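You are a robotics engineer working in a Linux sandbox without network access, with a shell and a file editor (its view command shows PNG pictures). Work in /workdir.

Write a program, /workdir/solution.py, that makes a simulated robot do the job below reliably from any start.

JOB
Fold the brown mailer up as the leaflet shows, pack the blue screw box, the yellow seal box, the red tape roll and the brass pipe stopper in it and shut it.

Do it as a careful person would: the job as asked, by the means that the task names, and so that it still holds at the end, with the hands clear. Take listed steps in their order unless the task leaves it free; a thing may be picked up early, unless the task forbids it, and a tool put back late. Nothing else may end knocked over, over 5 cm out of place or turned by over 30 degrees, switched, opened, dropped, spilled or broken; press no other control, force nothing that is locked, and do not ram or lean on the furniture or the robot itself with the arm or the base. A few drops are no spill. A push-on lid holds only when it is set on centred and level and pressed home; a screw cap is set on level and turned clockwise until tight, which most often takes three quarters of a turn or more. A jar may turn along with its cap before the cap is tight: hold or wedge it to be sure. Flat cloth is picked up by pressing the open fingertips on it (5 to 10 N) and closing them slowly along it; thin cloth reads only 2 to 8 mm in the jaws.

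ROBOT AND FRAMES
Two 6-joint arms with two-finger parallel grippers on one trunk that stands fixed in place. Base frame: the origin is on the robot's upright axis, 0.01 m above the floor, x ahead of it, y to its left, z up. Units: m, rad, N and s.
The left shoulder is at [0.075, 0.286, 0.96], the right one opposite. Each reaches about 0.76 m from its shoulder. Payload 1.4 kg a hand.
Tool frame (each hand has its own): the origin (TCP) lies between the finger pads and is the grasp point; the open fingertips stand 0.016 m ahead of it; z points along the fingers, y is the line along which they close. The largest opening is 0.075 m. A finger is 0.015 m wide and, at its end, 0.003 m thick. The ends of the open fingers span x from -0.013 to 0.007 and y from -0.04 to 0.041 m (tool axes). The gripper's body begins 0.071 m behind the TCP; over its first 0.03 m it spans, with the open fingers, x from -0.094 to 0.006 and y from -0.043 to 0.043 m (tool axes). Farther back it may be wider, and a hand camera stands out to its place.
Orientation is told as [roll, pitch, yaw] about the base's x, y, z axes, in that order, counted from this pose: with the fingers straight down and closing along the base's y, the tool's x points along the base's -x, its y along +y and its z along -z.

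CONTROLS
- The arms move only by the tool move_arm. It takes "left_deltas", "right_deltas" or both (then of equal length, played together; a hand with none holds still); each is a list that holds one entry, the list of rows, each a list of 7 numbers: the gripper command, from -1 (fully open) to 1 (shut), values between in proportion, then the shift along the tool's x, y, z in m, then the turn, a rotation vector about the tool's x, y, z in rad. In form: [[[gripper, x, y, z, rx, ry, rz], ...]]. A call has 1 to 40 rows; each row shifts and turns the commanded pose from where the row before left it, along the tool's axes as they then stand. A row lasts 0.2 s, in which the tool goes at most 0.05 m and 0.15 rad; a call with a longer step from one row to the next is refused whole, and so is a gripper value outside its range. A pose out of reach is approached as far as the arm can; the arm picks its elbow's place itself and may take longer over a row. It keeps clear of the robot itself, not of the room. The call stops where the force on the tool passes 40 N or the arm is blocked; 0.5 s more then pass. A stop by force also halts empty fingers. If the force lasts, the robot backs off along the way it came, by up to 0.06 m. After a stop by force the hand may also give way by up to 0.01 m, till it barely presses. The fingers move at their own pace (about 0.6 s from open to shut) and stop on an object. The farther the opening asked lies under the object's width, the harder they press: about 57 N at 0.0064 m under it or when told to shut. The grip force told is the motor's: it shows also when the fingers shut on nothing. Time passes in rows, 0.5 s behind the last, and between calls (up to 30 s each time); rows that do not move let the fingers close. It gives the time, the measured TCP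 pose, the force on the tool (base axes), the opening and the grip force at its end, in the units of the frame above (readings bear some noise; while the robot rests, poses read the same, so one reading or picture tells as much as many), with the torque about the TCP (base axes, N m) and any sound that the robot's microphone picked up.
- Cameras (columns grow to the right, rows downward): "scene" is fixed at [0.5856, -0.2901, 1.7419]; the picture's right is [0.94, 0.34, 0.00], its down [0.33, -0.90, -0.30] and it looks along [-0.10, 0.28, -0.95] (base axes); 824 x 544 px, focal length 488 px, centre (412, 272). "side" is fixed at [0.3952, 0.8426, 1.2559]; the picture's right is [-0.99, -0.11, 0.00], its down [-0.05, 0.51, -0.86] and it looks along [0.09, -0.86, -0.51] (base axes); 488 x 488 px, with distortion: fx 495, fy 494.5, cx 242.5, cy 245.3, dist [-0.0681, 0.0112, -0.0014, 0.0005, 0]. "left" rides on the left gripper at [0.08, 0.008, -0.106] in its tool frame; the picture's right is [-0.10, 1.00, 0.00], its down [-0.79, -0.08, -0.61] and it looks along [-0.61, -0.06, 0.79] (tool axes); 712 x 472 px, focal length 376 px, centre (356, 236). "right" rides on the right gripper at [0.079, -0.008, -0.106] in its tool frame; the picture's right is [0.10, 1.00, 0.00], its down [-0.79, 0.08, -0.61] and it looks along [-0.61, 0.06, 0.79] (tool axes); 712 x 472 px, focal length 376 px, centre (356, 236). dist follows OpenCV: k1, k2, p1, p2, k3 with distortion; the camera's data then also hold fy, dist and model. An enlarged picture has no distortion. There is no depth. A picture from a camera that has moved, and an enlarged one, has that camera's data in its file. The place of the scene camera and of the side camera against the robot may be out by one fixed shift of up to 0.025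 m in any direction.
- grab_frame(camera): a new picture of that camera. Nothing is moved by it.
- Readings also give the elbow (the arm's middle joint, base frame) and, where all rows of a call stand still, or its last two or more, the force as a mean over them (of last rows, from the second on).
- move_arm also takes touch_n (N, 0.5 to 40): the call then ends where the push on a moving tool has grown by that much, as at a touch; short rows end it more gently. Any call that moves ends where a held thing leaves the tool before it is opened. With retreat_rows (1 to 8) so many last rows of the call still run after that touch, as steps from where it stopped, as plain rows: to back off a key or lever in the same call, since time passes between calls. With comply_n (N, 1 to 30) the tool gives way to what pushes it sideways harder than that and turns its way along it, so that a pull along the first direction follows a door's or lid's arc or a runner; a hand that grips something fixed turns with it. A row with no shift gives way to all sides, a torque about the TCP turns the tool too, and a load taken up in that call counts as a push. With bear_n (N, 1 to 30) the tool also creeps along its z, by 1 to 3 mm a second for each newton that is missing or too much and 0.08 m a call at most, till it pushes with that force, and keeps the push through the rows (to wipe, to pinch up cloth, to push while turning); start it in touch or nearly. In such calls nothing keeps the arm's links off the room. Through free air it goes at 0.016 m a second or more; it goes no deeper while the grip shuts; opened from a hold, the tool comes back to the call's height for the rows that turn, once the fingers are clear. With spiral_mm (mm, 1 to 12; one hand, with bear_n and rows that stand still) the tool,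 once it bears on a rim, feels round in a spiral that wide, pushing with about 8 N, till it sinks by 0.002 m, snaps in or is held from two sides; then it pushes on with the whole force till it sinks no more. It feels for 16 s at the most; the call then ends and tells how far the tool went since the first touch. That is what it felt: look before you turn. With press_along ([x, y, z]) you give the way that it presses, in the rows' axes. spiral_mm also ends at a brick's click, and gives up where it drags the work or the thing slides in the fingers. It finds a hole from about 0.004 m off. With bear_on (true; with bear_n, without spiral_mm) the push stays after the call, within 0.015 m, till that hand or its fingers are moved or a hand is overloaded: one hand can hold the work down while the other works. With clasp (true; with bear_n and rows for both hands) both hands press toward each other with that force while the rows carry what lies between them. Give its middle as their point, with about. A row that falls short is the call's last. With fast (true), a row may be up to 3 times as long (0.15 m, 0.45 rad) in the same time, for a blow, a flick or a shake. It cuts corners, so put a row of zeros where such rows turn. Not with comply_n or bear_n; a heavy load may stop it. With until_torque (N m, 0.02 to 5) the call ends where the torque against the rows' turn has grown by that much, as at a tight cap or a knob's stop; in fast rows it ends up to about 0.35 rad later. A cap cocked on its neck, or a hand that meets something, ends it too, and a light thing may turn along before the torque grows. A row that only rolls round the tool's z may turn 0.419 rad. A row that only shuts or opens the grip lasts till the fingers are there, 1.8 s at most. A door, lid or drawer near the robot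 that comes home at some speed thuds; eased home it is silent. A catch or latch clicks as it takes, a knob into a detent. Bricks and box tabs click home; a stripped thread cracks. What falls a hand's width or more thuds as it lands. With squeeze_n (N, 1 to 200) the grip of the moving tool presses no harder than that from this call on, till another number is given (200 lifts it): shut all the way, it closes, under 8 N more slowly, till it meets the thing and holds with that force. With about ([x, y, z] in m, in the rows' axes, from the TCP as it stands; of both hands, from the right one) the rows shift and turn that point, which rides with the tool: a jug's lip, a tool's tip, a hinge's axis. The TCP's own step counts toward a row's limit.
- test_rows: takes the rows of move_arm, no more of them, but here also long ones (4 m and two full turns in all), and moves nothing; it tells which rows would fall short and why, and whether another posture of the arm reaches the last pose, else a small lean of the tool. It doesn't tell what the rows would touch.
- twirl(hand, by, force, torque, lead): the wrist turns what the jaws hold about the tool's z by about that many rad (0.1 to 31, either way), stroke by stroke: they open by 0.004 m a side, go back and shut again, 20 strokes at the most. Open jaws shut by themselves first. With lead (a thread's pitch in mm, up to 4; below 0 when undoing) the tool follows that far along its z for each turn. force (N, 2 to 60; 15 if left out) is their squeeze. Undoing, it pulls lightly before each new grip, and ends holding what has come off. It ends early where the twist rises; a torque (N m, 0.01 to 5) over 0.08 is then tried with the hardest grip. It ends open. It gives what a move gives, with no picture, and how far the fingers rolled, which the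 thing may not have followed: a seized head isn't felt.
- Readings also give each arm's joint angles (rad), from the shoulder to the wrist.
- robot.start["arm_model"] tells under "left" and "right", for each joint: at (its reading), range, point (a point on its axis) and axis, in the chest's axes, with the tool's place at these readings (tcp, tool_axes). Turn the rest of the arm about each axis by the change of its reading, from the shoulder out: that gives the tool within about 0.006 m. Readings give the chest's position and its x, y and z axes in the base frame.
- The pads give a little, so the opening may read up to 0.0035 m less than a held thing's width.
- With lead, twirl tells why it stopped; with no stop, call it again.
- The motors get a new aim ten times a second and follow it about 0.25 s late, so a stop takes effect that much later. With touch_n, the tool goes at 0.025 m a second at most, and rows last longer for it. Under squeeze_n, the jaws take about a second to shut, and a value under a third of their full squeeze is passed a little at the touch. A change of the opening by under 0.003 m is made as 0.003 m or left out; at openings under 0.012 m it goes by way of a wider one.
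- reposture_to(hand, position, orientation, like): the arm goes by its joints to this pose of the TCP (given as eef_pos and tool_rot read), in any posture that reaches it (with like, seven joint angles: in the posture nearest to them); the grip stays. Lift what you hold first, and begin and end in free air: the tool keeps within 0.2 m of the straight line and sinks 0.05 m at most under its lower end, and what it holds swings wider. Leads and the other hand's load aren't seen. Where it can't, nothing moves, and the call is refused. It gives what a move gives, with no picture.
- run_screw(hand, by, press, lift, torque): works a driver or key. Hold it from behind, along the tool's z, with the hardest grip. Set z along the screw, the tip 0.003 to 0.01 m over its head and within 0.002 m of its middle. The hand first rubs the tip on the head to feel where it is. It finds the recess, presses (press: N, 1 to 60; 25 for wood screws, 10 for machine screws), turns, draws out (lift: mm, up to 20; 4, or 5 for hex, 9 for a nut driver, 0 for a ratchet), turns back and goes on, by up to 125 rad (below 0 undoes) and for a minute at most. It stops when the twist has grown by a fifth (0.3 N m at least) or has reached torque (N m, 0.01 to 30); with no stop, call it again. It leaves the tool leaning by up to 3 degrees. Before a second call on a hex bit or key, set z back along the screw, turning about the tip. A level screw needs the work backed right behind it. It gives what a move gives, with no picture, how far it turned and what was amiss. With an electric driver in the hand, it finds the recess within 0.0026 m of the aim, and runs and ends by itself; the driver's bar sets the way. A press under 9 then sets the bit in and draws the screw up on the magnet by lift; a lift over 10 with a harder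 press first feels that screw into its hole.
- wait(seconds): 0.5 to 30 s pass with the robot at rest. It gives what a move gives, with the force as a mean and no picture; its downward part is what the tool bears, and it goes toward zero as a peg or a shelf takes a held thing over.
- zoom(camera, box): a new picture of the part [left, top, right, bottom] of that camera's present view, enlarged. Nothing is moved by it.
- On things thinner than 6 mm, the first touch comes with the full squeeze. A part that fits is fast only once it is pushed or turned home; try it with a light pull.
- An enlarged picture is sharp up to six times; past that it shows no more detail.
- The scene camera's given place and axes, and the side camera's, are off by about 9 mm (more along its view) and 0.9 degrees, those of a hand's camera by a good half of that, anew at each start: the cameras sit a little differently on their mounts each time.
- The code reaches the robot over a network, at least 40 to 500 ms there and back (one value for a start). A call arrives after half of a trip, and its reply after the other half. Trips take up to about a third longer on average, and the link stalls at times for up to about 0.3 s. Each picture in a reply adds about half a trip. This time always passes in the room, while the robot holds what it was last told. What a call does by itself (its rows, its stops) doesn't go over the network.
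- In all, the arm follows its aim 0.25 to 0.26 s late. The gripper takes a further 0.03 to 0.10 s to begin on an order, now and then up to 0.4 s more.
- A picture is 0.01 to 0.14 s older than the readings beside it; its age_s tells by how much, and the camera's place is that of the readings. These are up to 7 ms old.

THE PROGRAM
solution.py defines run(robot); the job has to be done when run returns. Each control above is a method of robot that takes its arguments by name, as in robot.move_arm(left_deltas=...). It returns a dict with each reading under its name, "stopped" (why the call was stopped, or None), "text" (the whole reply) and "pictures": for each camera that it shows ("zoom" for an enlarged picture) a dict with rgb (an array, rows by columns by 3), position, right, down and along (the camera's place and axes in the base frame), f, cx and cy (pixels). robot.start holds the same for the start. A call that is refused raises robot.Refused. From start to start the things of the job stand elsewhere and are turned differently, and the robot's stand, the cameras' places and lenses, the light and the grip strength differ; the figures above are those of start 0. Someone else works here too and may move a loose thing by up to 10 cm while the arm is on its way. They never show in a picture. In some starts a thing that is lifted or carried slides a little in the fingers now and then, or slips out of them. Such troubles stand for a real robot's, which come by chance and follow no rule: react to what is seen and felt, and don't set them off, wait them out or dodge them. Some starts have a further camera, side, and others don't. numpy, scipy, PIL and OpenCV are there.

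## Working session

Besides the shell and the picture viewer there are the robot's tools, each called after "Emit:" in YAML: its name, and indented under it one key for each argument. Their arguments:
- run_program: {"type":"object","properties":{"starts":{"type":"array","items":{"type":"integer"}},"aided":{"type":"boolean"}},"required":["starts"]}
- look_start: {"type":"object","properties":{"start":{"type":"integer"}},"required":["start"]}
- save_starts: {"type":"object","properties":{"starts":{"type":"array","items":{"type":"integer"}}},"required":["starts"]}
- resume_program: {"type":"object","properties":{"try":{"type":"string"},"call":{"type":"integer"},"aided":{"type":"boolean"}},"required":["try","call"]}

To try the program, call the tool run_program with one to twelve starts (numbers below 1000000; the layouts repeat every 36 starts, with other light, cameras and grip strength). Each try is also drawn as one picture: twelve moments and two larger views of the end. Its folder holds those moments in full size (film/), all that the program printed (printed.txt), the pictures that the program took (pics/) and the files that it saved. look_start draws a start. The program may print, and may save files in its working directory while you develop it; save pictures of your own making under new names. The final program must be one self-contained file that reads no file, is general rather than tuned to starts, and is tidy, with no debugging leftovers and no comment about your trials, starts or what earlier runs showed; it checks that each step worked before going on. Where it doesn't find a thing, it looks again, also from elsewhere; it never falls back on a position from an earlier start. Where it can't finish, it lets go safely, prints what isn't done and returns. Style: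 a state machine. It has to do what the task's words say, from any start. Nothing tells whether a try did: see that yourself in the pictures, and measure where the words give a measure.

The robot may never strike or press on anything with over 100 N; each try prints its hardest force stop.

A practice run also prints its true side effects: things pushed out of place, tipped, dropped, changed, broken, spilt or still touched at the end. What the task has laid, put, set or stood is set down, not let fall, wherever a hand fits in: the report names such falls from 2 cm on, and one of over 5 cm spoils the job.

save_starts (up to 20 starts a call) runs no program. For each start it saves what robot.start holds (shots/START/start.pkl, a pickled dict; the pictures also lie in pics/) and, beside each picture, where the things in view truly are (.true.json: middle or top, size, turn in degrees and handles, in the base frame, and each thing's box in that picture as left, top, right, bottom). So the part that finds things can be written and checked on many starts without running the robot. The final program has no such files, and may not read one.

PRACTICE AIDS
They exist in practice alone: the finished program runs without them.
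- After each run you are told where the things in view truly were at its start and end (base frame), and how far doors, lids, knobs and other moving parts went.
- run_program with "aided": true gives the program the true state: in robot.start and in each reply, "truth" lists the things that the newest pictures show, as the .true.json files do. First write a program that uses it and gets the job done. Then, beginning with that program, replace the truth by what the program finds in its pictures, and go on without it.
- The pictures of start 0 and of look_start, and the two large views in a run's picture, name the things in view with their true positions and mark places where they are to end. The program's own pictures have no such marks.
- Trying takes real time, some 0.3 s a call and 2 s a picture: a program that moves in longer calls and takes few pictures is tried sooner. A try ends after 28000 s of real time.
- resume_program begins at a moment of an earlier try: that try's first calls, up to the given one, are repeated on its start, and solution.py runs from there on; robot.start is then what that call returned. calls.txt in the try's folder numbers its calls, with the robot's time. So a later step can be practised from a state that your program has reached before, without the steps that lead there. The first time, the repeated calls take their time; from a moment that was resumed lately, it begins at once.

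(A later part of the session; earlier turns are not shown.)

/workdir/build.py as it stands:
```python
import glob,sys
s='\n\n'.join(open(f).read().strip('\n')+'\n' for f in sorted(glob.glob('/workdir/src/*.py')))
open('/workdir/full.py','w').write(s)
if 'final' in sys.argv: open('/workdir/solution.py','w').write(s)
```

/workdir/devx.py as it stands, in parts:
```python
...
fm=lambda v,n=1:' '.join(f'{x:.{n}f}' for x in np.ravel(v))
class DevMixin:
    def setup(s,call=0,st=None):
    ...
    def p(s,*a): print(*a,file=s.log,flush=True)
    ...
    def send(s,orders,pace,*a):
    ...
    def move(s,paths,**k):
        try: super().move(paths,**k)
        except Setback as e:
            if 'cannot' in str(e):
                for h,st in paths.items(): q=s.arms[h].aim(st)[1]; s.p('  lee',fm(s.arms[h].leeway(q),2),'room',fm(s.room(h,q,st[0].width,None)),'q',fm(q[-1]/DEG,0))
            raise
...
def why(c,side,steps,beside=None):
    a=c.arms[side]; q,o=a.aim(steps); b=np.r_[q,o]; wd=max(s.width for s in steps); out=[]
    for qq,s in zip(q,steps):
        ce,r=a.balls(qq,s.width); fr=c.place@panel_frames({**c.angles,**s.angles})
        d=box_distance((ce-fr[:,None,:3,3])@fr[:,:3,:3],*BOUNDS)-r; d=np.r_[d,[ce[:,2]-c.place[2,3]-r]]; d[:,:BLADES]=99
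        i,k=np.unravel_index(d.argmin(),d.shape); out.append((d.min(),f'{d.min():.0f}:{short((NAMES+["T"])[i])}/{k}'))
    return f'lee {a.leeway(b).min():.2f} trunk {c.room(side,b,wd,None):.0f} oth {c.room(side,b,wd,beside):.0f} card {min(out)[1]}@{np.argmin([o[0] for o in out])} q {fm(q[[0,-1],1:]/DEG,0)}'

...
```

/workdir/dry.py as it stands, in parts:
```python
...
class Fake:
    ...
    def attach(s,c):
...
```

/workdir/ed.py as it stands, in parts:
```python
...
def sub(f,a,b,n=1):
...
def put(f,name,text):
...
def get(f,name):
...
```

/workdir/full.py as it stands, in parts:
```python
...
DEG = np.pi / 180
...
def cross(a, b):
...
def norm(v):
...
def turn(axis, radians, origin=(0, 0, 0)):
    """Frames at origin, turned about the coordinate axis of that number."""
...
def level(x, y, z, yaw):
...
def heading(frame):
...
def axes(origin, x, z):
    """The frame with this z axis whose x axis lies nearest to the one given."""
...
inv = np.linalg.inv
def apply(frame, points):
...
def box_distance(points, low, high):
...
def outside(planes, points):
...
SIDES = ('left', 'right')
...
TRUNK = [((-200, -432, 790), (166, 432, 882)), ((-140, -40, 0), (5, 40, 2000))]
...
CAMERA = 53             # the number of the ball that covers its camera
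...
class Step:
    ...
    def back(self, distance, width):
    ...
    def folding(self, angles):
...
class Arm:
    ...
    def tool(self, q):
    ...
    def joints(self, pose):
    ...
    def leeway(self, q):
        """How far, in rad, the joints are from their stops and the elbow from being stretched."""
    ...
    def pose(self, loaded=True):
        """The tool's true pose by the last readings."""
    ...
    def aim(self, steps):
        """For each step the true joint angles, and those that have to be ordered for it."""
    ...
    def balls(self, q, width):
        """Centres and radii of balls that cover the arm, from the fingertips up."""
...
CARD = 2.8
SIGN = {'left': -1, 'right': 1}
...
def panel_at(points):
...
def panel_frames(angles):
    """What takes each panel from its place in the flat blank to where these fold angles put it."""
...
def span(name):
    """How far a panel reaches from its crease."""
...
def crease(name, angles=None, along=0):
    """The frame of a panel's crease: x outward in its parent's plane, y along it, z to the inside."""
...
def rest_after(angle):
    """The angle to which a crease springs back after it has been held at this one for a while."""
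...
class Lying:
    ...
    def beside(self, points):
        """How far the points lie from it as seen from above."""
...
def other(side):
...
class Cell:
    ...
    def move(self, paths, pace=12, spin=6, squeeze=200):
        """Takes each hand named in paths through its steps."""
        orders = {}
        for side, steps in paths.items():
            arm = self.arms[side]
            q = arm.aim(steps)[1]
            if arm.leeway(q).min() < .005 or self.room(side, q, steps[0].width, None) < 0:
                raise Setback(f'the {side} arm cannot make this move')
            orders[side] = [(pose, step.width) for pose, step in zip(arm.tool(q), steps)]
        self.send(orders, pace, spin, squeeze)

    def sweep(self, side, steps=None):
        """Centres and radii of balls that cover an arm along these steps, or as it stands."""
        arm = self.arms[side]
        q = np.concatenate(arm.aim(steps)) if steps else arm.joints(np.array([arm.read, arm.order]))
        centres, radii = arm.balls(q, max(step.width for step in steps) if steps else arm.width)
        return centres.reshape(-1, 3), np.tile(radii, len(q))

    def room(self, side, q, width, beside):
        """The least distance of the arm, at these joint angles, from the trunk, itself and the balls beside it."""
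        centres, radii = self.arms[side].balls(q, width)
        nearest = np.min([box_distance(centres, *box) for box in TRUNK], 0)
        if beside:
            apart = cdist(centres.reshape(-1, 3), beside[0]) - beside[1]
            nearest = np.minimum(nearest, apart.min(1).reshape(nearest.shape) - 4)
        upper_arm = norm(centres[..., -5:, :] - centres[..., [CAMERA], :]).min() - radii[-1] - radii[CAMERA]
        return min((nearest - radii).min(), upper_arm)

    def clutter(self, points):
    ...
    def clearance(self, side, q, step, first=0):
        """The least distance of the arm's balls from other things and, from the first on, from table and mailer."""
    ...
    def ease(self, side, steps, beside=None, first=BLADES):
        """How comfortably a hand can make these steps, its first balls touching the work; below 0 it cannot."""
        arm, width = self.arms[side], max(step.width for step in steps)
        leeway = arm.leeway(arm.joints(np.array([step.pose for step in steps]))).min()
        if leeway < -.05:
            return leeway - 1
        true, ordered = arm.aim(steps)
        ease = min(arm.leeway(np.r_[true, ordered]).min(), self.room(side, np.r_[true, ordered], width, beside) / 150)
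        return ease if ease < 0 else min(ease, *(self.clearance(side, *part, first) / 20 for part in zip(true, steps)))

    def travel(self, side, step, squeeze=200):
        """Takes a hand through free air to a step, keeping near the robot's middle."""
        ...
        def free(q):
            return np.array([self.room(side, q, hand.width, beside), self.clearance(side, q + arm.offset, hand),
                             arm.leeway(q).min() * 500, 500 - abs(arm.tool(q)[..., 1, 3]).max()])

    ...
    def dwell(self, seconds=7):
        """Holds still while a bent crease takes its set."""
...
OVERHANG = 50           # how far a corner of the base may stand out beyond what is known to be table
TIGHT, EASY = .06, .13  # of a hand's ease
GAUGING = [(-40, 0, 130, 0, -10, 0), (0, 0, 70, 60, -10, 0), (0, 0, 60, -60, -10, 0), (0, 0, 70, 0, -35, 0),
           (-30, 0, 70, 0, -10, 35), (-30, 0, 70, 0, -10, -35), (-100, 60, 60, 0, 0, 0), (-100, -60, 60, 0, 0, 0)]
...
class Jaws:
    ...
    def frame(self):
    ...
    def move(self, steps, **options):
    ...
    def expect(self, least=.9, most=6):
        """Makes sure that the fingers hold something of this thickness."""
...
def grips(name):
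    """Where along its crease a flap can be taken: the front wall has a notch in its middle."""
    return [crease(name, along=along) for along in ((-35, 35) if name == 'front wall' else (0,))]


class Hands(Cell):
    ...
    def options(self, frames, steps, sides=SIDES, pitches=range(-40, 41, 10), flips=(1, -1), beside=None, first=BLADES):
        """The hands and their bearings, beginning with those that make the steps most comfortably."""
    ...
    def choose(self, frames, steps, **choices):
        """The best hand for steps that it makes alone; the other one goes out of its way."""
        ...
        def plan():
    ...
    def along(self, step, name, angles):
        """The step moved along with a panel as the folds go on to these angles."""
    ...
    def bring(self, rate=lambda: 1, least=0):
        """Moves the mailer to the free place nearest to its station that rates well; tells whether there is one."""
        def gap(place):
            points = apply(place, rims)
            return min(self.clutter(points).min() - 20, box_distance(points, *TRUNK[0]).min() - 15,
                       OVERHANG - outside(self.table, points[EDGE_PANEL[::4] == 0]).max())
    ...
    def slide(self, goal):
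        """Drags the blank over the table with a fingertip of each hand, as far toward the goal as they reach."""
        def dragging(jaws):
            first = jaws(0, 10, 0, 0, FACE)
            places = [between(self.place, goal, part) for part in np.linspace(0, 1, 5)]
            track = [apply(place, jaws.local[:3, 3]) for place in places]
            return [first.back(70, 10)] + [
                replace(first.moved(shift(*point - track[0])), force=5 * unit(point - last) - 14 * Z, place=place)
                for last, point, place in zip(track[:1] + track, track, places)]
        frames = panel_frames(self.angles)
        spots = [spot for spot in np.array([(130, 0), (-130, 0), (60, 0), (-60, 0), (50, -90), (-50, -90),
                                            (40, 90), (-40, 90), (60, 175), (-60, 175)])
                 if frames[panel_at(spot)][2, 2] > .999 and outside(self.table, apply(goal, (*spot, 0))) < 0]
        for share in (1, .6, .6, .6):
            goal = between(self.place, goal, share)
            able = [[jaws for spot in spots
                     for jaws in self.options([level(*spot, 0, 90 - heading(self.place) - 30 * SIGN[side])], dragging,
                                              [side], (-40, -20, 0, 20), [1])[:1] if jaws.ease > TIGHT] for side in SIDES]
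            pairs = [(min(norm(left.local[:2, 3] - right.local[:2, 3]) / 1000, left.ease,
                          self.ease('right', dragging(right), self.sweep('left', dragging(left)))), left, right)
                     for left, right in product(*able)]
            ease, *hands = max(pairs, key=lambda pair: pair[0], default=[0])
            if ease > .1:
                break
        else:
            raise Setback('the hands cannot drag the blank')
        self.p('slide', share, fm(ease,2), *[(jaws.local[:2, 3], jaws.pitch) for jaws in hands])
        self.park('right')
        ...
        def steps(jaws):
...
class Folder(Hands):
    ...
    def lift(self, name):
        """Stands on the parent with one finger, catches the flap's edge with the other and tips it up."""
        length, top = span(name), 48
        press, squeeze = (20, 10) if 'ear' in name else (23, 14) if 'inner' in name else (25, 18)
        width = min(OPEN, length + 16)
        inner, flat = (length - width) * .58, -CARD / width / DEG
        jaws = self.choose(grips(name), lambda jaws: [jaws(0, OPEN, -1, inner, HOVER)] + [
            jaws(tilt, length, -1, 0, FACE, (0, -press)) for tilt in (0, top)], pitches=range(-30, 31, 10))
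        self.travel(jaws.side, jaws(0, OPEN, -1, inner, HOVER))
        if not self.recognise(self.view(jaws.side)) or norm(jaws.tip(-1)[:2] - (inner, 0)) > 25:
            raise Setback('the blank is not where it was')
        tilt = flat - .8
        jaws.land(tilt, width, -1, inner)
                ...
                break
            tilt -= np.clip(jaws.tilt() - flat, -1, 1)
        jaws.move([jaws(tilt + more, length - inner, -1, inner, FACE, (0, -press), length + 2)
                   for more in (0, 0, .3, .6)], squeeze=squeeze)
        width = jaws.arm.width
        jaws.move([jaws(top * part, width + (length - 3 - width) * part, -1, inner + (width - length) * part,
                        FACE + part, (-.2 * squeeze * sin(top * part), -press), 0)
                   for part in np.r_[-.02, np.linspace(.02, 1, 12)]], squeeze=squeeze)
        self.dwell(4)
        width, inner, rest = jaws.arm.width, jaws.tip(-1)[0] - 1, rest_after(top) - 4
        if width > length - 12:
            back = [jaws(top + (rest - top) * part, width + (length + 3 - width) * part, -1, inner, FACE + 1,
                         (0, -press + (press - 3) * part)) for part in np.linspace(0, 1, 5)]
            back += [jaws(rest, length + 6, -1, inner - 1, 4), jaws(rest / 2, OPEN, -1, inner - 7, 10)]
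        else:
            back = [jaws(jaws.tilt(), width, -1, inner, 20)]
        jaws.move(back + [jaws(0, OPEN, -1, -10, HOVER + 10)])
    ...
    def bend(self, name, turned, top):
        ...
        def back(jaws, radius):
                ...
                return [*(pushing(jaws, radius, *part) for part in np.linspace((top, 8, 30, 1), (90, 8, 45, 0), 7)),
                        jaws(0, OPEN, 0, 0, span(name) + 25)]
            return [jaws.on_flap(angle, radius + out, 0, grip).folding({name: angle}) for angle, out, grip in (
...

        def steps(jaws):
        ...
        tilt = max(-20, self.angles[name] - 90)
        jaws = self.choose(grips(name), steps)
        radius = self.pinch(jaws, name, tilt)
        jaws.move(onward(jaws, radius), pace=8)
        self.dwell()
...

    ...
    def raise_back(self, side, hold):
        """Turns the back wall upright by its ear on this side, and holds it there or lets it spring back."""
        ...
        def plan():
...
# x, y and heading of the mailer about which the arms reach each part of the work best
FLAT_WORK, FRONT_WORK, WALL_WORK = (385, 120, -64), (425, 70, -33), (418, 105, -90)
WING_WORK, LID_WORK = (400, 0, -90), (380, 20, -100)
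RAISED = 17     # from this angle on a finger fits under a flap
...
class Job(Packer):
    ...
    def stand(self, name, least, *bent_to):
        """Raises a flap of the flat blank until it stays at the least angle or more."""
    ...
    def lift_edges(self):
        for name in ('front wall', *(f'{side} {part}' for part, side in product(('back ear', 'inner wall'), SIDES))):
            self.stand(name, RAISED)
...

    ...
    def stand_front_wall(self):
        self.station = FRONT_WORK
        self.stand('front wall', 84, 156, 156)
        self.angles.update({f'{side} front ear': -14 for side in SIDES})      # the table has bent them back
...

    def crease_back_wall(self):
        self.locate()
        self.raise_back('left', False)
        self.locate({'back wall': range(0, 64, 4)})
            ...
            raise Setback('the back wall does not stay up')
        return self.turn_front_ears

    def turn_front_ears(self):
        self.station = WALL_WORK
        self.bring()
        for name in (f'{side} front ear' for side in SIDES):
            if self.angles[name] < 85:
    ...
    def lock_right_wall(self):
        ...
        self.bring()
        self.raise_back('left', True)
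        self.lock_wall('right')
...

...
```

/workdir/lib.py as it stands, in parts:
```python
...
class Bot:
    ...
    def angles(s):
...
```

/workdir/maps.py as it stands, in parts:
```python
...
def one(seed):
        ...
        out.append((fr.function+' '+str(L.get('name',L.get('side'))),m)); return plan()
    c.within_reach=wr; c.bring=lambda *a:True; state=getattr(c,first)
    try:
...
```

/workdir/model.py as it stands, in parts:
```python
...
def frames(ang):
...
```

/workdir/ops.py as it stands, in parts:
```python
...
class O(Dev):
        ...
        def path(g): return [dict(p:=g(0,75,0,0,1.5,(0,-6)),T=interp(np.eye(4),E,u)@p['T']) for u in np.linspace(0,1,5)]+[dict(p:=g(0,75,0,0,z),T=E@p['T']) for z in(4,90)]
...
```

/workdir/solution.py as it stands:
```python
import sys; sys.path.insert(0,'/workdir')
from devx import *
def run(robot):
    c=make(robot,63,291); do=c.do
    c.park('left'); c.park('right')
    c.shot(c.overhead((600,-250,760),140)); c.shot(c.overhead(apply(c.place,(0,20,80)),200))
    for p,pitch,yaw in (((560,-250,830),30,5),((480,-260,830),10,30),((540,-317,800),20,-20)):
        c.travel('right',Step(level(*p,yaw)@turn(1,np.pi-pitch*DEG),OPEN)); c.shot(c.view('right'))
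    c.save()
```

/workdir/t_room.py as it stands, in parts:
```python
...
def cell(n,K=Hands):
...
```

View /workdir/pics/m.png

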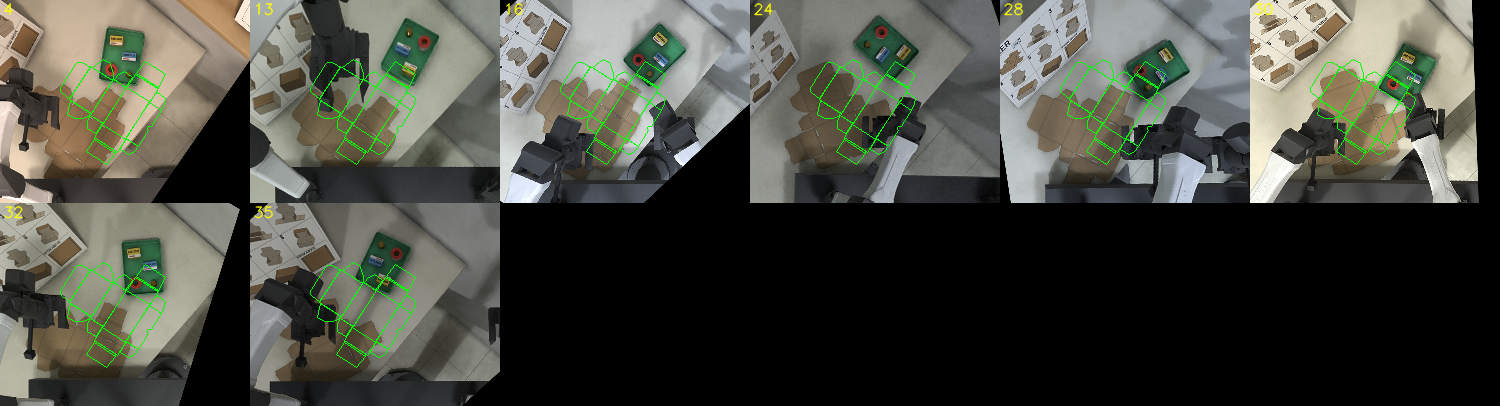

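```bash
cd /workdir && (time OMP_NUM_THREADS=1 python3 plan36.py "range(36)" centre_blank turn_front_ears) 2>&1 | cut -c1-170
```

```text
0: ok 11s cb:365,120,-64 sfw:425,50,-33 cbw:385,50,-39
1: FAIL crease_back_wall/['raise_back', 'choose', 'choose', 'within_reach']: the hands do not reach the work 54s cb:285,60,-64 le:285,80,-40 le:285,100,-88 sfw:305,50,-33
2: ok 6s cb:385,120,-64 sfw:425,70,-33
3: ok 18s cb:365,100,-64 sfw:405,50,-27 cbw:405,-10,-39
4: FAIL centre_blank/['bring', 'slide']: the hands cannot drag the blank 2s cb:325,180,-52
5: FAIL lift_edges/['stand', 'lift', 'choose', 'choose', 'within_reach', 'bring', 'slide']: the hands cannot drag the blank 14s cb:285,80,-64 le:265,140,-40 le:285,60,-88
6: FAIL stand_front_wall/['stand', 'bend', 'choose', 'choose', 'within_reach']: the hands do not reach the work 24s cb:345,120,-70 sfw:False,0.02 sfw:False,0.02
7: FAIL stand_front_wall/['stand', 'bend', 'choose', 'choose', 'within_reach']: the hands do not reach the work 24s cb:365,100,-70 sfw:False,0.02 sfw:False,0.02
8: FAIL stand_front_wall/['stand', 'bend', 'choose', 'choose', 'within_reach', 'bring', 'slide']: the hands cannot drag the blank 13s cb:365,100,-64 sfw:405,70,-3
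9: FAIL lift_edges/['stand', 'lift', '<lambda>', '_told', 'move', 'move', 'move']: the left arm cannot make this move 3s cb:345,100,-64
10: FAIL stand_front_wall/['stand', 'bend', 'choose', 'choose', 'within_reach']: the hands do not reach the work 33s cb:365,100,-64 sfw:False,0.02 sfw:False,0.02
11: FAIL stand_front_wall/['stand', 'bend', 'choose', 'choose', 'within_reach', 'bring', 'slide']: the hands cannot drag the blank 8s cb:365,120,-64 sfw:405,110,-21
12: FAIL stand_front_wall/['stand', 'bend', 'choose', 'choose', 'within_reach', 'bring', 'slide']: the hands cannot drag the blank 11s cb:365,120,-64 sfw:405,90,-21
13: ok 20s cb:365,120,-64 sfw:365,110,3 cbw:365,150,-45
14: ok 6s cb:385,120,-64 sfw:425,70,-27
15: ok 34s cb:345,80,-64 sfw:405,30,-15 sfw:405,70,-15 cbw:385,10,-39
16: FAIL stand_front_wall/['stand', 'bend', 'choose', 'choose', 'within_reach', 'bring', 'slide']: the hands cannot drag the blank 14s cb:385,120,-64 sfw:365,150,-9
17: ok 6s cb:365,120,-64 sfw:405,50,-33
18: FAIL stand_front_wall/['stand', 'bend', 'choose', 'choose', 'within_reach', 'bring', 'slide']: the hands cannot drag the blank 8s cb:365,140,-64 sfw:405,170,-21
19: FAIL stand_front_wall/['stand', 'bend', 'choose', 'choose', 'within_reach']: the hands do not reach the work 23s cb:365,120,-64 sfw:False,0.02 sfw:False,0.02
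20: ok 9s cb:365,100,-64 sfw:405,70,-21 cbw:385,70,-39
21: ok 9s cb:345,120,-64 sfw:405,50,-27 cbw:385,50,-39
22: FAIL stand_front_wall/['stand', 'bend', 'choose', 'choose', 'within_reach', 'bring', 'slide']: the hands cannot drag the blank 9s cb:365,140,-64 sfw:425,90,-27
23: FAIL stand_front_wall/['stand', 'bend', 'choose', 'choose', 'within_reach', 'bring', 'slide']: the hands cannot drag the blank 10s cb:365,140,-64 sfw:385,110,-21
24: FAIL centre_blank/['bring', 'slide']: the hands cannot drag the blank 1s cb:345,140,-58
25: ok 27s cb:345,100,-58 le:345,80,-70 sfw:385,70,-9 cbw:365,70,-33
26: FAIL stand_front_wall/['stand', 'bend', 'choose', 'choose', 'within_reach', 'bring', 'slide']: the hands cannot drag the blank 24s cb:345,100,-64 sfw:365,90,3
27: FAIL centre_blank/['bring', 'slide']: the hands cannot drag the blank 1s cb:385,60,-64
28: FAIL centre_blank/['bring', 'slide']: the hands cannot drag the blank 2s cb:345,120,-64
29: FAIL stand_front_wall/['stand', 'bend', 'choose', 'choose', 'within_reach']: the hands do not reach the work 29s cb:345,80,-64 sfw:False,0.02 sfw:False,0.02
30: FAIL stand_front_wall/['stand', 'bend', 'choose', 'choose', 'within_reach']: the hands do not reach the work 26s cb:345,160,-70 sfw:False,0.02 sfw:False,0.02
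31: ok 13s cb:385,120,-64 sfw:425,90,-27
32: FAIL centre_blank/['bring', 'slide']: the hands cannot drag the blank 1s cb:305,140,-58
33: FAIL stand_front_wall/['stand', 'bend', 'choose', 'choose', 'within_reach', 'bring', 'slide']: the hands cannot drag the blank 16s cb:345,120,-64 sfw:405,30,-21
34: ok 23s cb:365,120,-64 sfw:405,90,-9 cbw:405,90,-27
35: FAIL centre_blank/['bring', 'slide']: the hands cannot drag the blank 1s cb:325,160,-58

real	4m35.433s
user	8m44.491s
sys	0m4.394s
```

```bash
cd /workdir && cat > dbg.py <<'E'
import sys; sys.path.insert(0,'/workdir')
from dry import *
import t_room,io
def load(n,state):
    c=t_room.cell(n,DevCell); c.setup(); f=Fake(); f.start=c.robot.start; c.robot=f; c.dry=True
    c.__dict__.update(pickle.load(open(f'/tmp/dry/{n}_{state}.pkl','rb'))); f.attach(c); c.survey=lambda k:None; return c
E
cat > /tmp/t.py <<'E'
import sys; sys.path.insert(0,'/workdir')
from dbg import *
for n,st,goal in ((24,'centre_blank',(345,140,-58)),(33,'stand_front_wall',(405,30,-21))):
    c=load(n,st); o=c.options; k=[0]
    def opt(frames,steps,*a,**kw):
        r=o(frames,steps,*a,**kw); j=r[0]; k[0]+=1
        if k[0]<17: print(j.side,j.pitch,fm(j.local[:2,3],0),why(c,j.side,steps(j)))
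        return r
    c.options=opt
    try: c.slide(level(*goal[:2],c.height,goal[2]))
    except Setback as e: print(e)
E
python3 /tmp/t.py
```

```text
left 0 130 0 lee 0.60 trunk 89 oth 89 card 64:row/17@2 q 33 94 53 90 52 54 74 52 90 62
left 20 -130 0 lee 0.39 trunk 59 oth 59 card 36:b/21@4 q 33 101 65 87 8 34 120 44 80 28
left 0 60 0 lee 0.69 trunk 91 oth 91 card 64:b/17@1 q 23 108 48 90 44 41 97 41 90 58
left 0 -60 0 lee 0.75 trunk 37 oth 37 card 64:b/17@2 q 12 124 44 90 25 25 126 29 90 47
left -20 40 90 lee 0.98 trunk 108 oth 108 card 63:b/17@3 q 19 115 31 103 41 37 104 27 106 52
left 0 -40 90 lee 0.63 trunk 107 oth 107 card 64:bw/17@2 q 30 99 52 90 24 38 103 39 90 38
left -20 60 175 lee 0.87 trunk 94 oth 94 card 63:l/17@1 q 34 92 38 102 36 50 81 35 104 44
left -20 -60 175 lee 1.02 trunk 109 oth 109 card 63:l/17@3 q 24 108 29 97 21 34 109 20 101 32
right -40 130 0 lee -0.30 trunk 17 oth 17 card 26:fw/53@1 q 80 14 92 130 98 54 77 44 130 81
right -40 -130 0 lee -0.40 trunk -65 oth -65 card 16:T/53@1 q 83 14 100 127 117 86 14 93 128 111
right -40 60 0 lee -0.30 trunk -27 oth -27 card 23:fw/53@1 q 81 14 95 129 105 63 58 59 130 91
right -40 -60 0 lee -0.30 trunk -69 oth -69 card 18:T/53@1 q 82 14 99 128 113 86 14 90 129 105
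right -40 40 90 lee -0.30 trunk 14 oth 14 card 17:fw/53@1 q 82 14 90 130 99 86 14 79 130 87
right -40 -40 90 lee -0.30 trunk -27 oth -27 card 16:T/53@1 q 82 14 93 129 105 86 14 84 130 96
right -40 60 175 lee -0.30 trunk 35 oth 35 card 15:fw/53@1 q 82 14 85 130 91 86 14 74 130 81
right -40 -60 175 lee -0.31 trunk -12 oth -12 card 11:fw/53@1 q 83 14 90 130 100 86 14 82 130 93
the hands cannot drag the blank
left -40 130 0 lee 0.30 trunk 39 oth 39 card -2:riw/53@5 q 42 86 50 130 87 70 46 50 128 67
left 0 -130 0 lee 0.70 trunk 13 oth 13 card 18:lbe/22@2 q 8 129 43 90 39 30 119 32 90 68
left -20 60 0 lee 0.66 trunk 57 oth 57 card 29:rbe/19@3 q 27 103 44 109 72 57 67 48 109 67
left 0 -60 0 lee 0.75 trunk 52 oth 52 card 19:lbe/21@1 q 17 118 45 90 49 41 99 41 90 65
left -20 40 90 lee 0.81 trunk 95 oth 95 card 13:rbe/18@5 q 31 98 41 107 58 47 85 36 107 56
left 0 -40 90 lee 0.61 trunk 101 oth 101 card 31:lbe/17@1 q 33 94 53 90 42 43 96 42 90 52
left -20 60 175 lee 0.69 trunk 86 oth 86 card 30:rbe/53@1 q 45 74 49 106 51 50 80 36 105 46
left -20 -60 175 lee 0.95 trunk 90 oth 90 card 15:lbe/17@3 q 27 104 34 103 39 29 119 18 104 44
right -40 130 0 lee 0.51 trunk 39 oth 39 card 6:fw/53@1 q 43 84 51 130 87 62 62 40 127 64
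right -40 -130 0 lee -0.32 trunk -63 oth -63 card 19:lfe/53@4 q 81 14 100 127 114 54 78 57 129 103
right -20 60 0 lee 0.41 trunk 57 oth 57 card 19:rbe/17@4 q 51 63 64 110 85 60 61 52 109 69
right -40 -60 0 lee -0.32 trunk -56 oth -56 card -4:fw/53@5 q 81 14 98 128 109 52 80 49 130 92
right -40 40 90 lee -0.32 trunk 43 oth 43 card 24:b/53@3 q 80 14 87 130 91 86 14 74 130 80
right -40 -40 90 lee -0.32 trunk 12 oth 12 card 16:lfe/53@1 q 81 14 91 130 99 86 14 81 130 91
right -40 60 175 lee -0.32 trunk 41 oth 41 card 15:rbe/18@1 q 81 14 81 130 83 86 14 74 130 81
right -40 -60 175 lee -0.32 trunk 13 oth 13 card 14:lfe/53@5 q 82 14 87 130 95 86 14 83 130 94
slide 0.6 0.26 (array([-60., 175.]), -20) (array([130.,   0.]), -20)
 lag 54 5 -11 6
 lag 0 2 -0 -0
```

```bash
cd /workdir && python3 - <<'E'
from ed import *
sub('60','''        frames = panel_frames(self.angles)
        spots = [spot for spot in np.array([(130, 0), (-130, 0), (60, 0), (-60, 0), (50, -90), (-50, -90),
                                            (40, 90), (-40, 90), (60, 175), (-60, 175)])
                 if frames[panel_at(spot)][2, 2] > .999 and outside(self.table, apply(goal, (*spot, 0))) < 0]
''','''        frames = panel_frames(self.angles)
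        spots = [spot for spot in np.r_[DRAGGED, DRAGGED * [-1, 1, 1]]
                 if frames[panel_at(spot)][2, 2] > .999 and outside(self.table, apply(goal, spot)) < OVERHANG / 2]
''')
sub('60','''            able = [[jaws for spot in spots
                     for jaws in self.options([level(*spot, 0, 90 - heading(self.place) - 30 * SIGN[side])], dragging,
                                              [side], (-40, -20, 0, 20), [1])[:1] if jaws.ease > TIGHT] for side in SIDES]
''','''            able = [[jaws for spot in spots
                     for jaws in self.options([axes(spot, cross(apply(inv(self.place), arm.shoulder) - spot, Z), Z)],
                                              dragging, [side], range(-30, 31, 15), [-1])[:1] if jaws.ease > TIGHT]
                    for side, arm in self.arms.items()]
''')
sub('60','GAUGING = [','DRAGGED = np.array([(195, 0, 0), (130, 0, 0), (55, 0, 0), (55, -90, 0), (40, 90, 0), (60, 175, 0)])     # spots on the blank\nGAUGING = [')
put('70','raise_back','''    def raise_back(self, ears, sides, top):
        """Turns the back wall up to top by one of the ears; gives the hand, and the steps that let the wall spring back."""
        def at(jaws, angle, grip=0, push=0):
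            step = jaws(0, CARD, 0, 0, 24, grip=grip, y=5 * np.sign(jaws.local[0, 3])).folding(dict.fromkeys(ears, 90))
            return replace(self.along(step, 'back wall', {'back wall': angle}), force=-push * Z)

        def over(jaws, angle):
            return at(replace(jaws, pitch=np.sign(jaws.local[0, 3]) * (15 - angle)), angle).back(55, 60)

        def steps(jaws):
            return [over(jaws, start), at(jaws, start, 44), at(jaws, start),
                    *(at(jaws, angle, 0, 8) for angle in np.linspace(start, top, 8))]
        start = self.angles.get('back wall', 0)
        jaws = self.choose([crease(ear, self.angles) for ear in ears], steps, sides=sides,
                           pitches=[k * pitch for k, pitch in product((-1, 1), range(23, 52, 4))])
        self.travel(jaws.side, steps(jaws)[0])
        jaws.move(steps(jaws)[1:2])
        jaws.move(steps(jaws)[2:3] * 3)
        jaws.expect()
        jaws.move(steps(jaws)[3:])
        jaws.expect()
        if top > 90:
            jaws.move([at(jaws, top, 0, 18)])
            self.angles.update(dict.fromkeys([*ears, 'back wall'], 90))
            return
        self.dwell()
        rest = rest_after(top) - 2
        jaws.move([at(jaws, angle, 0, 3) for angle in np.linspace(top, rest, 4)]
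                  + [at(jaws, rest, 40)] * 2 + [over(jaws, rest)])
        self.angles['back wall'] = rest
''')
sub('70','''by one of the ears; gives the hand, and the steps that let the wall spring back."""''','''by one of the ears; it is held there if upright, and else springs back."""''')
sub('90',"self.raise_back('left', False)","self.raise_back([f'{side} back ear' for side in SIDES], SIDES, 78)")
sub('90',"self.raise_back('left', True)","self.raise_back(['left back ear'], ['left'], 91)")
sub('90',"84, 156, 156","83, 149, 149")
sub('70',"jaws = self.choose(grips(name), steps)\n        radius","jaws = self.choose(grips(name), steps, pitches=range(-42, 43, 7))\n        radius")
sub('60',"((-35, 35) if","((-30, 30, -55, 55) if")
E
python3 build.py; OMP_NUM_THREADS=1 python3 plan36.py "[33]" centre_blank turn_front_ears;  time OMP_NUM_THREADS=1 python3 maps.py stand_front_wall turn_front_ears "[300,330,360,390,420]" "[0,50,100,150,200,250]" "[-10,-25,-40,-55,-70]"
```

```text
33: FAIL centre_blank/['bring', 'slide']: the hands cannot drag the blank 1s cb:345,120,-64
rows x [300, 330, 360, 390, 420] | groups yaw [-10, -25, -40, -55, -70] | cols y [0, 50, 100, 150, 200, 250]
bend front wall
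   ..1100 ....11 ...... ...... ......
   333444 .00011 ...10. ...... ......
   664666 334443 222222 111111 111110
   467899 777777 444444 444443 66431.
   398899 988898 876699 999943 3330..
raise_back None
   .46477 266789 568899 .47887 ...211
   146477 266769 057987 ...232 ......
   666568 556788 655431 32110. 11100.
   666677 638679 679987 777664 ..00..
   666566 656899 789997 55531. ......
real	4m5.433s
user	8m3.454s
sys	0m0.252s
```

```bash
cd /workdir && python3 - <<'E'
from ed import *
sub('60',"range(-30, 31, 15), [-1])[:1]","range(-45, 16, 15), [1])[:1]")
sub('70',"y=5 * np.sign(jaws.local[0, 3]))","y=5)")
sub('70',"pitch=np.sign(jaws.local[0, 3]) * (15 - angle))","pitch=15 - angle)")
sub('70','''        jaws = self.choose([crease(ear, self.angles) for ear in ears], steps, sides=sides,
                           pitches=[k * pitch for k, pitch in product((-1, 1), range(23, 52, 4))])''','''        jaws = self.choose([crease(ear, self.angles) @ turn(2, np.pi * ('left' in ear)) for ear in ears], steps,
                           sides=sides, pitches=range(-51, -26, 4))''')
sub('90',"(425, 70, -33)","(405, 100, -48)")
E
python3 build.py; (time OMP_NUM_THREADS=1 python3 plan36.py "range(36)" centre_blank turn_front_ears) 2>&1 | sed "s/'choose', //g; s/'within_reach'/wr/" | cut -c1-170
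```

```text
0: ok 9s cb:365,120,-64 cbw:385,80,-48
1: ok 74s cb:285,60,-64 le:285,60,-52 le:285,100,-88 sfw:265,100,-18 sfw:365,80,-6
2: ok 9s cb:385,120,-64 cbw:405,100,-48
3: ok 15s cb:365,100,-64 cbw:365,60,-48
4: ok 11s cb:325,180,-52 le:385,240,-64 cbw:365,240,-48
5: FAIL lift_edges/['stand', 'lift', '<lambda>', '_told', 'move', 'move', 'move']: the left arm cannot make this move 17s cb:285,80,-64 le:285,80,-40 le:285,80,-88
6: FAIL crease_back_wall/['raise_back', wr]: the hands do not reach the work 77s cb:345,120,-70 sfw:365,100,-72 sfw:False,0.07 cbw:False,0.02 cbw:False,0.02
7: ok 40s cb:365,100,-70 cbw:365,60,-66 cbw:False,0.08
8: ok 41s cb:365,100,-64 sfw:385,80,-18
9: FAIL lift_edges/['stand', 'lift', '<lambda>', '_told', 'move', 'move', 'move']: the left arm cannot make this move 3s cb:345,100,-64
10: FAIL crease_back_wall/['raise_back', wr]: the hands do not reach the work 73s cb:365,100,-64 sfw:385,120,-72 cbw:False,0.02 cbw:False,0.02
11: ok 6s cb:365,120,-64
12: ok 7s cb:365,120,-64
13: ok 7s cb:365,120,-64
14: ok 8s cb:385,120,-64 cbw:405,100,-48
15: ok 20s cb:345,80,-64 sfw:405,20,-24
16: ok 7s cb:385,120,-64
17: ok 9s cb:365,120,-64 cbw:385,80,-48
18: ok 10s cb:365,140,-64 cbw:385,160,-42
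19: ok 7s cb:365,120,-64
20: ok 7s cb:365,100,-64
21: ok 21s cb:345,120,-64 sfw:405,40,-54
22: ok 21s cb:365,140,-64 sfw:425,120,-36
23: ok 28s cb:365,140,-64 sfw:385,120,-24
24: ok 25s cb:345,140,-58 le:365,180,-64 cbw:365,100,-48
25: ok 46s cb:345,100,-58 le:345,80,-70 sfw:365,100,-12
26: ok 68s cb:345,100,-64 sfw:345,100,-12
27: ok 10s cb:385,60,-64 cbw:405,60,-48
28: FAIL crease_back_wall/['raise_back', wr]: the hands do not reach the work 70s cb:345,120,-64 sfw:365,140,-66 sfw:False,0.07 cbw:False,0.02 cbw:False,0.02
29: ok 19s cb:345,80,-64 sfw:405,20,-60 cbw:385,40,-54
30: ok 61s cb:345,160,-70 sfw:285,120,-6 sfw:365,160,-12 cbw:False,0.07 cbw:False,0.07
31: ok 8s cb:385,120,-64 cbw:405,100,-48
32: FAIL stand_front_wall/['stand', 'bend', wr]: the hands do not reach the work 30s cb:305,140,-58 le:305,240,-88 sfw:False,0.02 sfw:False,0.02
33: ok 23s cb:345,120,-64 sfw:405,0,-30
34: ok 7s cb:365,120,-64
35: ok 27s cb:325,160,-58 le:325,200,-82 sfw:365,240,-18

real	7m53.606s
user	15m4.896s
sys	0m6.192s
```

```bash
cd /workdir && python3 - <<'E'
from ed import *
sub('90',"""('front wall', *(f'{side} {part}' for part, side in product(('back ear', 'inner wall'), SIDES)))""","('front wall', 'left back ear', 'right back ear')")
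sub('90',"""        return self.turn_front_ears

    def turn_front_ears(self):
        self.station = WALL_WORK
        self.bring()
""","""        return self.lift_inner_walls

    def lift_inner_walls(self):
        self.station = WALL_WORK
        self.bring()
        for side in SIDES:
            self.stand(f'{side} inner wall', RAISED)
        return self.turn_front_ears

    def turn_front_ears(self):
""")
sub('90',"(385, 120, -64), (405, 100, -48)","(390, 100, -48), (390, 100, -48)")
E
python3 build.py; OMP_NUM_THREADS=1 python3 plan36.py "[33]" centre_blank bring_tray;  time OMP_NUM_THREADS=1 python3 maps.py lift_inner_walls lock_right_wall "[350,390,430,470]" "[50,110,170,230]" "[-70,-85,-100]"
```

```text
33: ok 31s cb:350,100,-48 sfw:370,100,-30 liw:418,105,-90
rows x [350, 390, 430, 470] | groups yaw [-70, -85, -100] | cols y [50, 110, 170, 230]
lift left inner wall
   .... .... 2221
   .... ...0 2222
   .... 2222 2222
   2222 2222 2222
lift right inner wall
   2222 ..0. ....
   2222 2222 ....
   2222 2222 2222
   2212 2222 2222
swing_ear left front ear
   .123 2358 4656
   0246 4669 5665
   1454 5469 6669
   1644 5575 6699
swing_ear right front ear
   6587 421. ....
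   668. 441. 1...
   688. 563. 2...
   88.. 76.. 2...
real	1m8.876s
user	1m43.911s
sys	0m25.644s
```

```bash
cd /workdir && python3 - <<'E'
from ed import *
sub('90',"('front wall', 'left back ear', 'right back ear')","('left inner wall', 'right inner wall', 'left back ear', 'right back ear', 'front wall')")
sub('90',"""        return self.lift_inner_walls

    def lift_inner_walls(self):
        self.station = WALL_WORK
        self.bring()
        for side in SIDES:
            self.stand(f'{side} inner wall', RAISED)
        return self.turn_front_ears

    def turn_front_ears(self):
""","""        return self.turn_front_ears

    def turn_front_ears(self):
        self.station = WALL_WORK
        self.bring()
""")
sub('90',"FLAT_WORK, FRONT_WORK, WALL_WORK = (390, 100, -48), (390, 100, -48), (418, 105, -90)\nWING_WORK, LID_WORK = ","FLAT_WORK, WALL_WORK, WING_WORK, LID_WORK = (385, 110, -50), (418, 105, -90), ")
sub('90',"        self.station = FRONT_WORK\n","")
sub('70',"""        length, top = span(name), 48
        press, squeeze = (20, 10) if 'ear' in name else (23, 14) if 'inner' in name else (25, 18)
""","""        top, press, squeeze = (48, 20, 10) if 'ear' in name else (41, 23, 14) if 'inner' in name else (48, 25, 18)
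        length = span(name)
""")
sub('70',"self.dwell(4)","self.dwell()")
sub('60',"box_distance(points, *TRUNK[0]).min() - 15","box_distance(points - 20 * Z, *TRUNK[0]).min() - 15")
E
python3 build.py; (time OMP_NUM_THREADS=1 python3 plan36.py "range(36)" centre_blank bring_tray) 2>&1 | sed "s/'choose', //g; s/'within_reach'/wr/" | cut -c1-170
```

```text
Still running in the background as job /tmp/bash_jobs.1000/6fe9b53fc93e (pid 11004).
```

```bash
cat /tmp/bash_jobs.1000/6fe9b53fc93e/stdout
```

```text
0: FAIL lock_left_wall/['lock_wall', 'raise_side', 'beside_holder']: the hands do not reach the work together 15s cb:385,90,-50 cbw:365,90,-50 tfe:418,105,-90
1: FAIL lock_right_wall/['lock_wall', 'raise_side', 'beside_holder']: the hands do not reach the work together 75s cb:285,70,-44 le:285,50,-74 le:285,70,-56 sfw:325,70,-8
2: ok 12s cb:385,110,-50 tfe:418,105,-90
3: FAIL lock_left_wall/['lock_wall', 'roll', 'beside_holder']: the hands do not reach the work together 20s cb:365,90,-50 le:365,90,-44 cbw:365,70,-44 tfe:418,105,-90
4: ok 41s cb:325,150,-44 le:345,190,-50 sfw:325,150,-8 tfe:378,145,-96 tfe:418,125,-84 lrw:418,125,-90
5: FAIL lock_right_wall/['raise_back', '_told', 'move', 'move', 'move']: the left arm cannot make this move 68s cb:305,50,-56 le:285,50,-68 le:285,70,-38 sfw:345,70,-8 tf
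6: ok 31s cb:325,150,-50 le:345,170,-56 sfw:385,150,-32 tfe:378,205,-84 tfe:418,85,-90 lrw:418,105,-90
7: ok 33s cb:345,110,-50 sfw:365,110,-32 tfe:398,125,-90 lrw:418,105,-90
8: FAIL lift_edges/['stand', 'lift', '_told', 'move', 'move', 'move']: the left arm cannot make this move 3s cb:365,110,-50
9: ok 104s cb:345,110,-50 sfw:365,110,-14 tfe:398,125,-90 tfe:398,105,-84 lrw:418,105,-90
10: FAIL lock_left_wall/['lock_wall', 'raise_side', 'beside_holder']: the hands do not reach the work together 70s cb:345,70,-56 sfw:385,130,-74 cbw:325,130,-50 tfe:418,1
11: ok 11s cb:365,110,-50 tfe:418,105,-90
12: ok 12s cb:365,110,-50 tfe:418,105,-90
13: FAIL lock_left_wall/['lock_wall', 'raise_side', 'beside_holder']: the hands do not reach the work together 31s cb:345,130,-50 sfw:385,170,-62 tfe:418,105,-90
14: ok 15s cb:385,110,-50 cbw:405,110,-50 tfe:418,105,-90
15: ok 65s cb:345,90,-56 sfw:385,50,-20 tfe:418,105,-90 tfe:398,105,-84 lrw:418,105,-90
16: ok 11s cb:365,90,-50 tfe:418,105,-90
17: ok 12s cb:365,110,-50 tfe:418,105,-90
18: ok 52s cb:345,130,-56 sfw:385,170,-62 cbw:345,110,-38 tfe:398,125,-96 tfe:398,105,-84 lrw:418,105,-90
19: ok 31s cb:345,110,-56 sfw:385,130,-68 cbw:325,110,-44 tfe:418,105,-90
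20: ok 12s cb:365,90,-50 tfe:418,105,-90
21: ok 12s cb:365,90,-50 tfe:418,105,-90
22: ok 54s cb:345,150,-56 sfw:425,110,-38 tfe:418,165,-90 tfe:398,105,-84 lrw:418,105,-90
23: ok 52s cb:365,130,-50 sfw:365,110,-26 tfe:378,125,-90 lrw:418,105,-90
24: ok 11s cb:365,110,-50 tfe:418,105,-90
25: ok 37s cb:345,90,-50 sfw:365,90,-26 tfe:418,105,-90
26: FAIL lock_left_wall/['lock_wall', 'raise_side', 'beside_holder']: the hands do not reach the work together 95s cb:325,110,-50 le:325,110,-56 sfw:365,110,-14 tfe:378,1
27: ok 17s cb:405,70,-50 le:405,70,-44 tfe:418,65,-90
28: FAIL stand_front_wall/['stand', 'bend', wr]: the hands do not reach the work 71s cb:325,110,-50 le:345,110,-56 sfw:False,0.02 sfw:False,0.02
29: FAIL lock_left_wall/['lock_wall', 'roll', 'beside_holder']: the hands do not reach the work together 40s cb:345,70,-56 sfw:405,50,-68 cbw:325,70,-44 tfe:418,105,-90 t
30: ok 108s cb:305,130,-56 le:325,150,-62 sfw:325,170,-14 sfw:365,150,-8 tfe:298,265,-84 tfe:398,105,-96 tfe:358,65,-84 lrw:398,105,-96 llw:418,105,-90
31: ok 11s cb:385,110,-50 tfe:418,105,-90
32: ok 90s cb:305,110,-50 le:305,150,-62 sfw:305,290,-8 sfw:365,270,-8 tfe:318,205,-78 tfe:378,105,-84 lrw:398,105,-90 llw:418,105,-90
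33: ok 38s cb:345,110,-50 sfw:385,70,-32 tfe:418,105,-90
34: ok 11s cb:365,110,-50 tfe:418,105,-90
35: FAIL lock_left_wall/['lock_wall', 'raise_side', 'beside_holder']: the hands do not reach the work together 67s cb:325,130,-50 le:325,150,-56 sfw:365,230,-8 tfe:338,12

real	12m21.837s
user	23m32.851s
sys	0m7.774s
```

```bash
cd /workdir && python3 - <<'E'
from ed import *
put('50','sweep','''    def sweep(self, side, steps=None):
        """Centres and radii of balls that cover an arm along these steps, or as it stands: truly, and as it reads."""
        arm = self.arms[side]
        q = np.array(arm.aim(steps)) if steps else arm.joints(np.array([[arm.pose()] * 2, [arm.read, arm.order]]))
        centres, radii = arm.balls(q, max(step.width for step in steps) if steps else arm.width)
        return centres.reshape(2, -1, 3), np.tile(radii, q.shape[1])
''')
put('50','room','''    def room(self, side, q, width, beside):
        """The least distance of the arm, at its true and its read angles, from the trunk, itself and the balls beside it."""
        centres, radii = self.arms[side].balls(np.array(q), width)
        nearest = np.min([box_distance(centres, *box) for box in TRUNK], 0)
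        if beside:
            apart = [(cdist(own.reshape(-1, 3), others) - beside[1]).min(1) for own, others in zip(centres, beside[0])]
            nearest = np.minimum(nearest, np.reshape(apart, nearest.shape) - 4)
        upper_arm = norm(centres[0, ..., -5:, :] - centres[0][..., [CAMERA], :]).min() - radii[-1] - radii[CAMERA]
        return min((nearest - radii).min(), upper_arm)
''')
sub('50','''            q = arm.aim(steps)[1]
            if arm.leeway(q).min() < .005 or self.room(side, q, steps[0].width, None) < 0:''','''            true, q = arm.aim(steps)
            if arm.leeway(q).min() < .005 or self.room(side, (true, q), steps[0].width, None) < 0:''')
sub('50',"self.room(side, np.r_[true, ordered], width, beside)","self.room(side, (true, ordered), width, beside)")
sub('50',"""            return np.array([self.room(side, q, hand.width, beside), self.clearance(side, q + arm.offset, hand),""",
"""            true = q + arm.offset
            return np.array([self.room(side, (true, q), hand.width, beside), self.clearance(side, true, hand),""")
s=open('devx.py').read()
s=s.replace("s.room(h,q,st[0].width,None)","s.room(h,s.arms[h].aim(st),st[0].width,None)").replace("c.room(side,b,wd,","c.room(side,(q,o),wd,")
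open('devx.py','w').write(s)
s=open('maps.py').read()
s=s.replace("    c.within_reach=wr;","    c.within_reach=wr;")
E
python3 build.py; tail -n 3 /tmp/dry/8.log /tmp/dry/5.log; cat > maps2.py <<'E'
"""runs states with the mailer pinned at each place of a grid; prints the least ease of each op"""
import sys; sys.path.insert(0,'/workdir')
from dbg import *
import inspect
from multiprocessing import Pool
first,last=sys.argv[1:3]; xs,ys,yaws=[list(eval(a)) for a in sys.argv[3:6]]; seeds=eval(sys.argv[6]) if len(sys.argv)>6 else [0]
def one(a):
    seed,x,y,yaw=a; c=load(33,first); c.things={}; c.leaflet=None; c.log=io.StringIO(); out={}
    r=np.random.default_rng(seed)
    for a in c.arms.values(): a.offset=r.normal(0,1.8,6).clip(-4,4)*DEG*(seed>0)
    c.place=level(x,y,c.height,yaw)
    def jump(side,step,sq=0): a=c.arms[side]; c.send({side:[(a.tool(a.aim([step])[1][0]),step.width)]},48,8.4,200)
    def note(j):
        fr=[x for x in inspect.stack() if x.function not in('note','<lambda>','choose','choose_pair')][0]; L=fr.frame.f_locals
        out[fr.function+' '+str(L.get('name',L.get('side')))]=j.ease; return j
    c.travel=jump; c.move=lambda p,**k:[jump(s,st[-1]) for s,st in p.items()]
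    c.within_reach=lambda plan:note(plan()); c.bring=lambda *a:True
    c.beside_holder=lambda f,st,side,**k:note(c.options(f,st,[side],beside=c.sweep(other(side)),**k)[0])
    state=getattr(c,first)
    try:
        while state and state.__name__!=last: state=state()
    except (Setback,AttributeError) as e: pass
    return out
if __name__=='__main__':
    with Pool(2) as p: R=p.map(one,list(product(seeds,xs,ys,yaws)))
    print('rows x',xs,'| groups yaw',yaws,'| cols y',ys)
    for n in max(R,key=len):
        m=np.reshape([r.get(n,-1) for r in R],(len(seeds),len(xs),len(ys),len(yaws))).min(0); print(n)
        for i in range(len(xs)): print('  ',' '.join(''.join('.' if v<0 else str(min(9,int(v/.03))) for v in m[i,:,j]) for j in range(len(yaws))))
E
time OMP_NUM_THREADS=1 python3 maps2.py turn_front_ears bring_tray "[350,385,420,455]" "[30,80,130,180,230]" "[-65,-75,-85,-95]" "[0,3]"
```

```text
==> /tmp/dry/8.log <==
choose right -1 10 165 0 0 ease 0.31
choose left 1 -20 -90 80 0 ease 0.08
  lee 0.54 room -2.1 q 14 24 144 10 108 48

==> /tmp/dry/5.log <==
tow 1 left 0 0.48
choose left -1 -47 -90 73 17 ease 0.07
  lee 0.42 room -17.0 q 30 20 151 -16 104 21
rows x [350, 385, 420, 455] | groups yaw [-65, -75, -85, -95] | cols y [30, 80, 130, 180, 230]
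swing_ear left front ear
   ...00 ..125 22459 56566
   ...44 .3455 45589 65566
   ..144 .5565 55689 76659
   ..344 14544 55799 56999
swing_ear right front ear
   ..555 5.543 432.. 2....
   ...5. 6545. 5430. 32...
   6655. .655. 6542. 43...
   .55.. 655.. 655.. 43...
raise_back None
   ..... ..... 210.. 5.322
   ...43 6665. 8866. 99.88
   9999. .9999 99999 99999
   .99.. 99999 999.9 69..9
raise_side right
   ..035 0.363 35540 .....
   ...25 2356. 6689. 55.3.
   .013. .4573 6799. 9996.
   .12.. 4567. 789.. 99...
roll right
   ..466 4.666 43321 0....
   ...66 6666. 6666. 66.55
   3466. .6669 69999 99999
   .56.. 66669 699.9 99..9
hold_wall right
   ..777 3.221 ..... ..0..
   ...99 8887. 6655. 32.24
   9999. .9999 99999 88777
   .99.. 99999 999.9 99..7
raise_side left
   ..... ..... ..... 2.655
   ..... ..... 5543. 32.00
   ..... .5443 65543 43321
   .55.. 68777 765.4 44..2
roll left
   ..... ..... 22101 6.655
   ..... 2210. 6666. 66.66
   1232. .6666 66999 66996
   .66.. 66699 699.9 69..6
real	2m30.188s
user	4m48.856s
sys	0m4.997s
```

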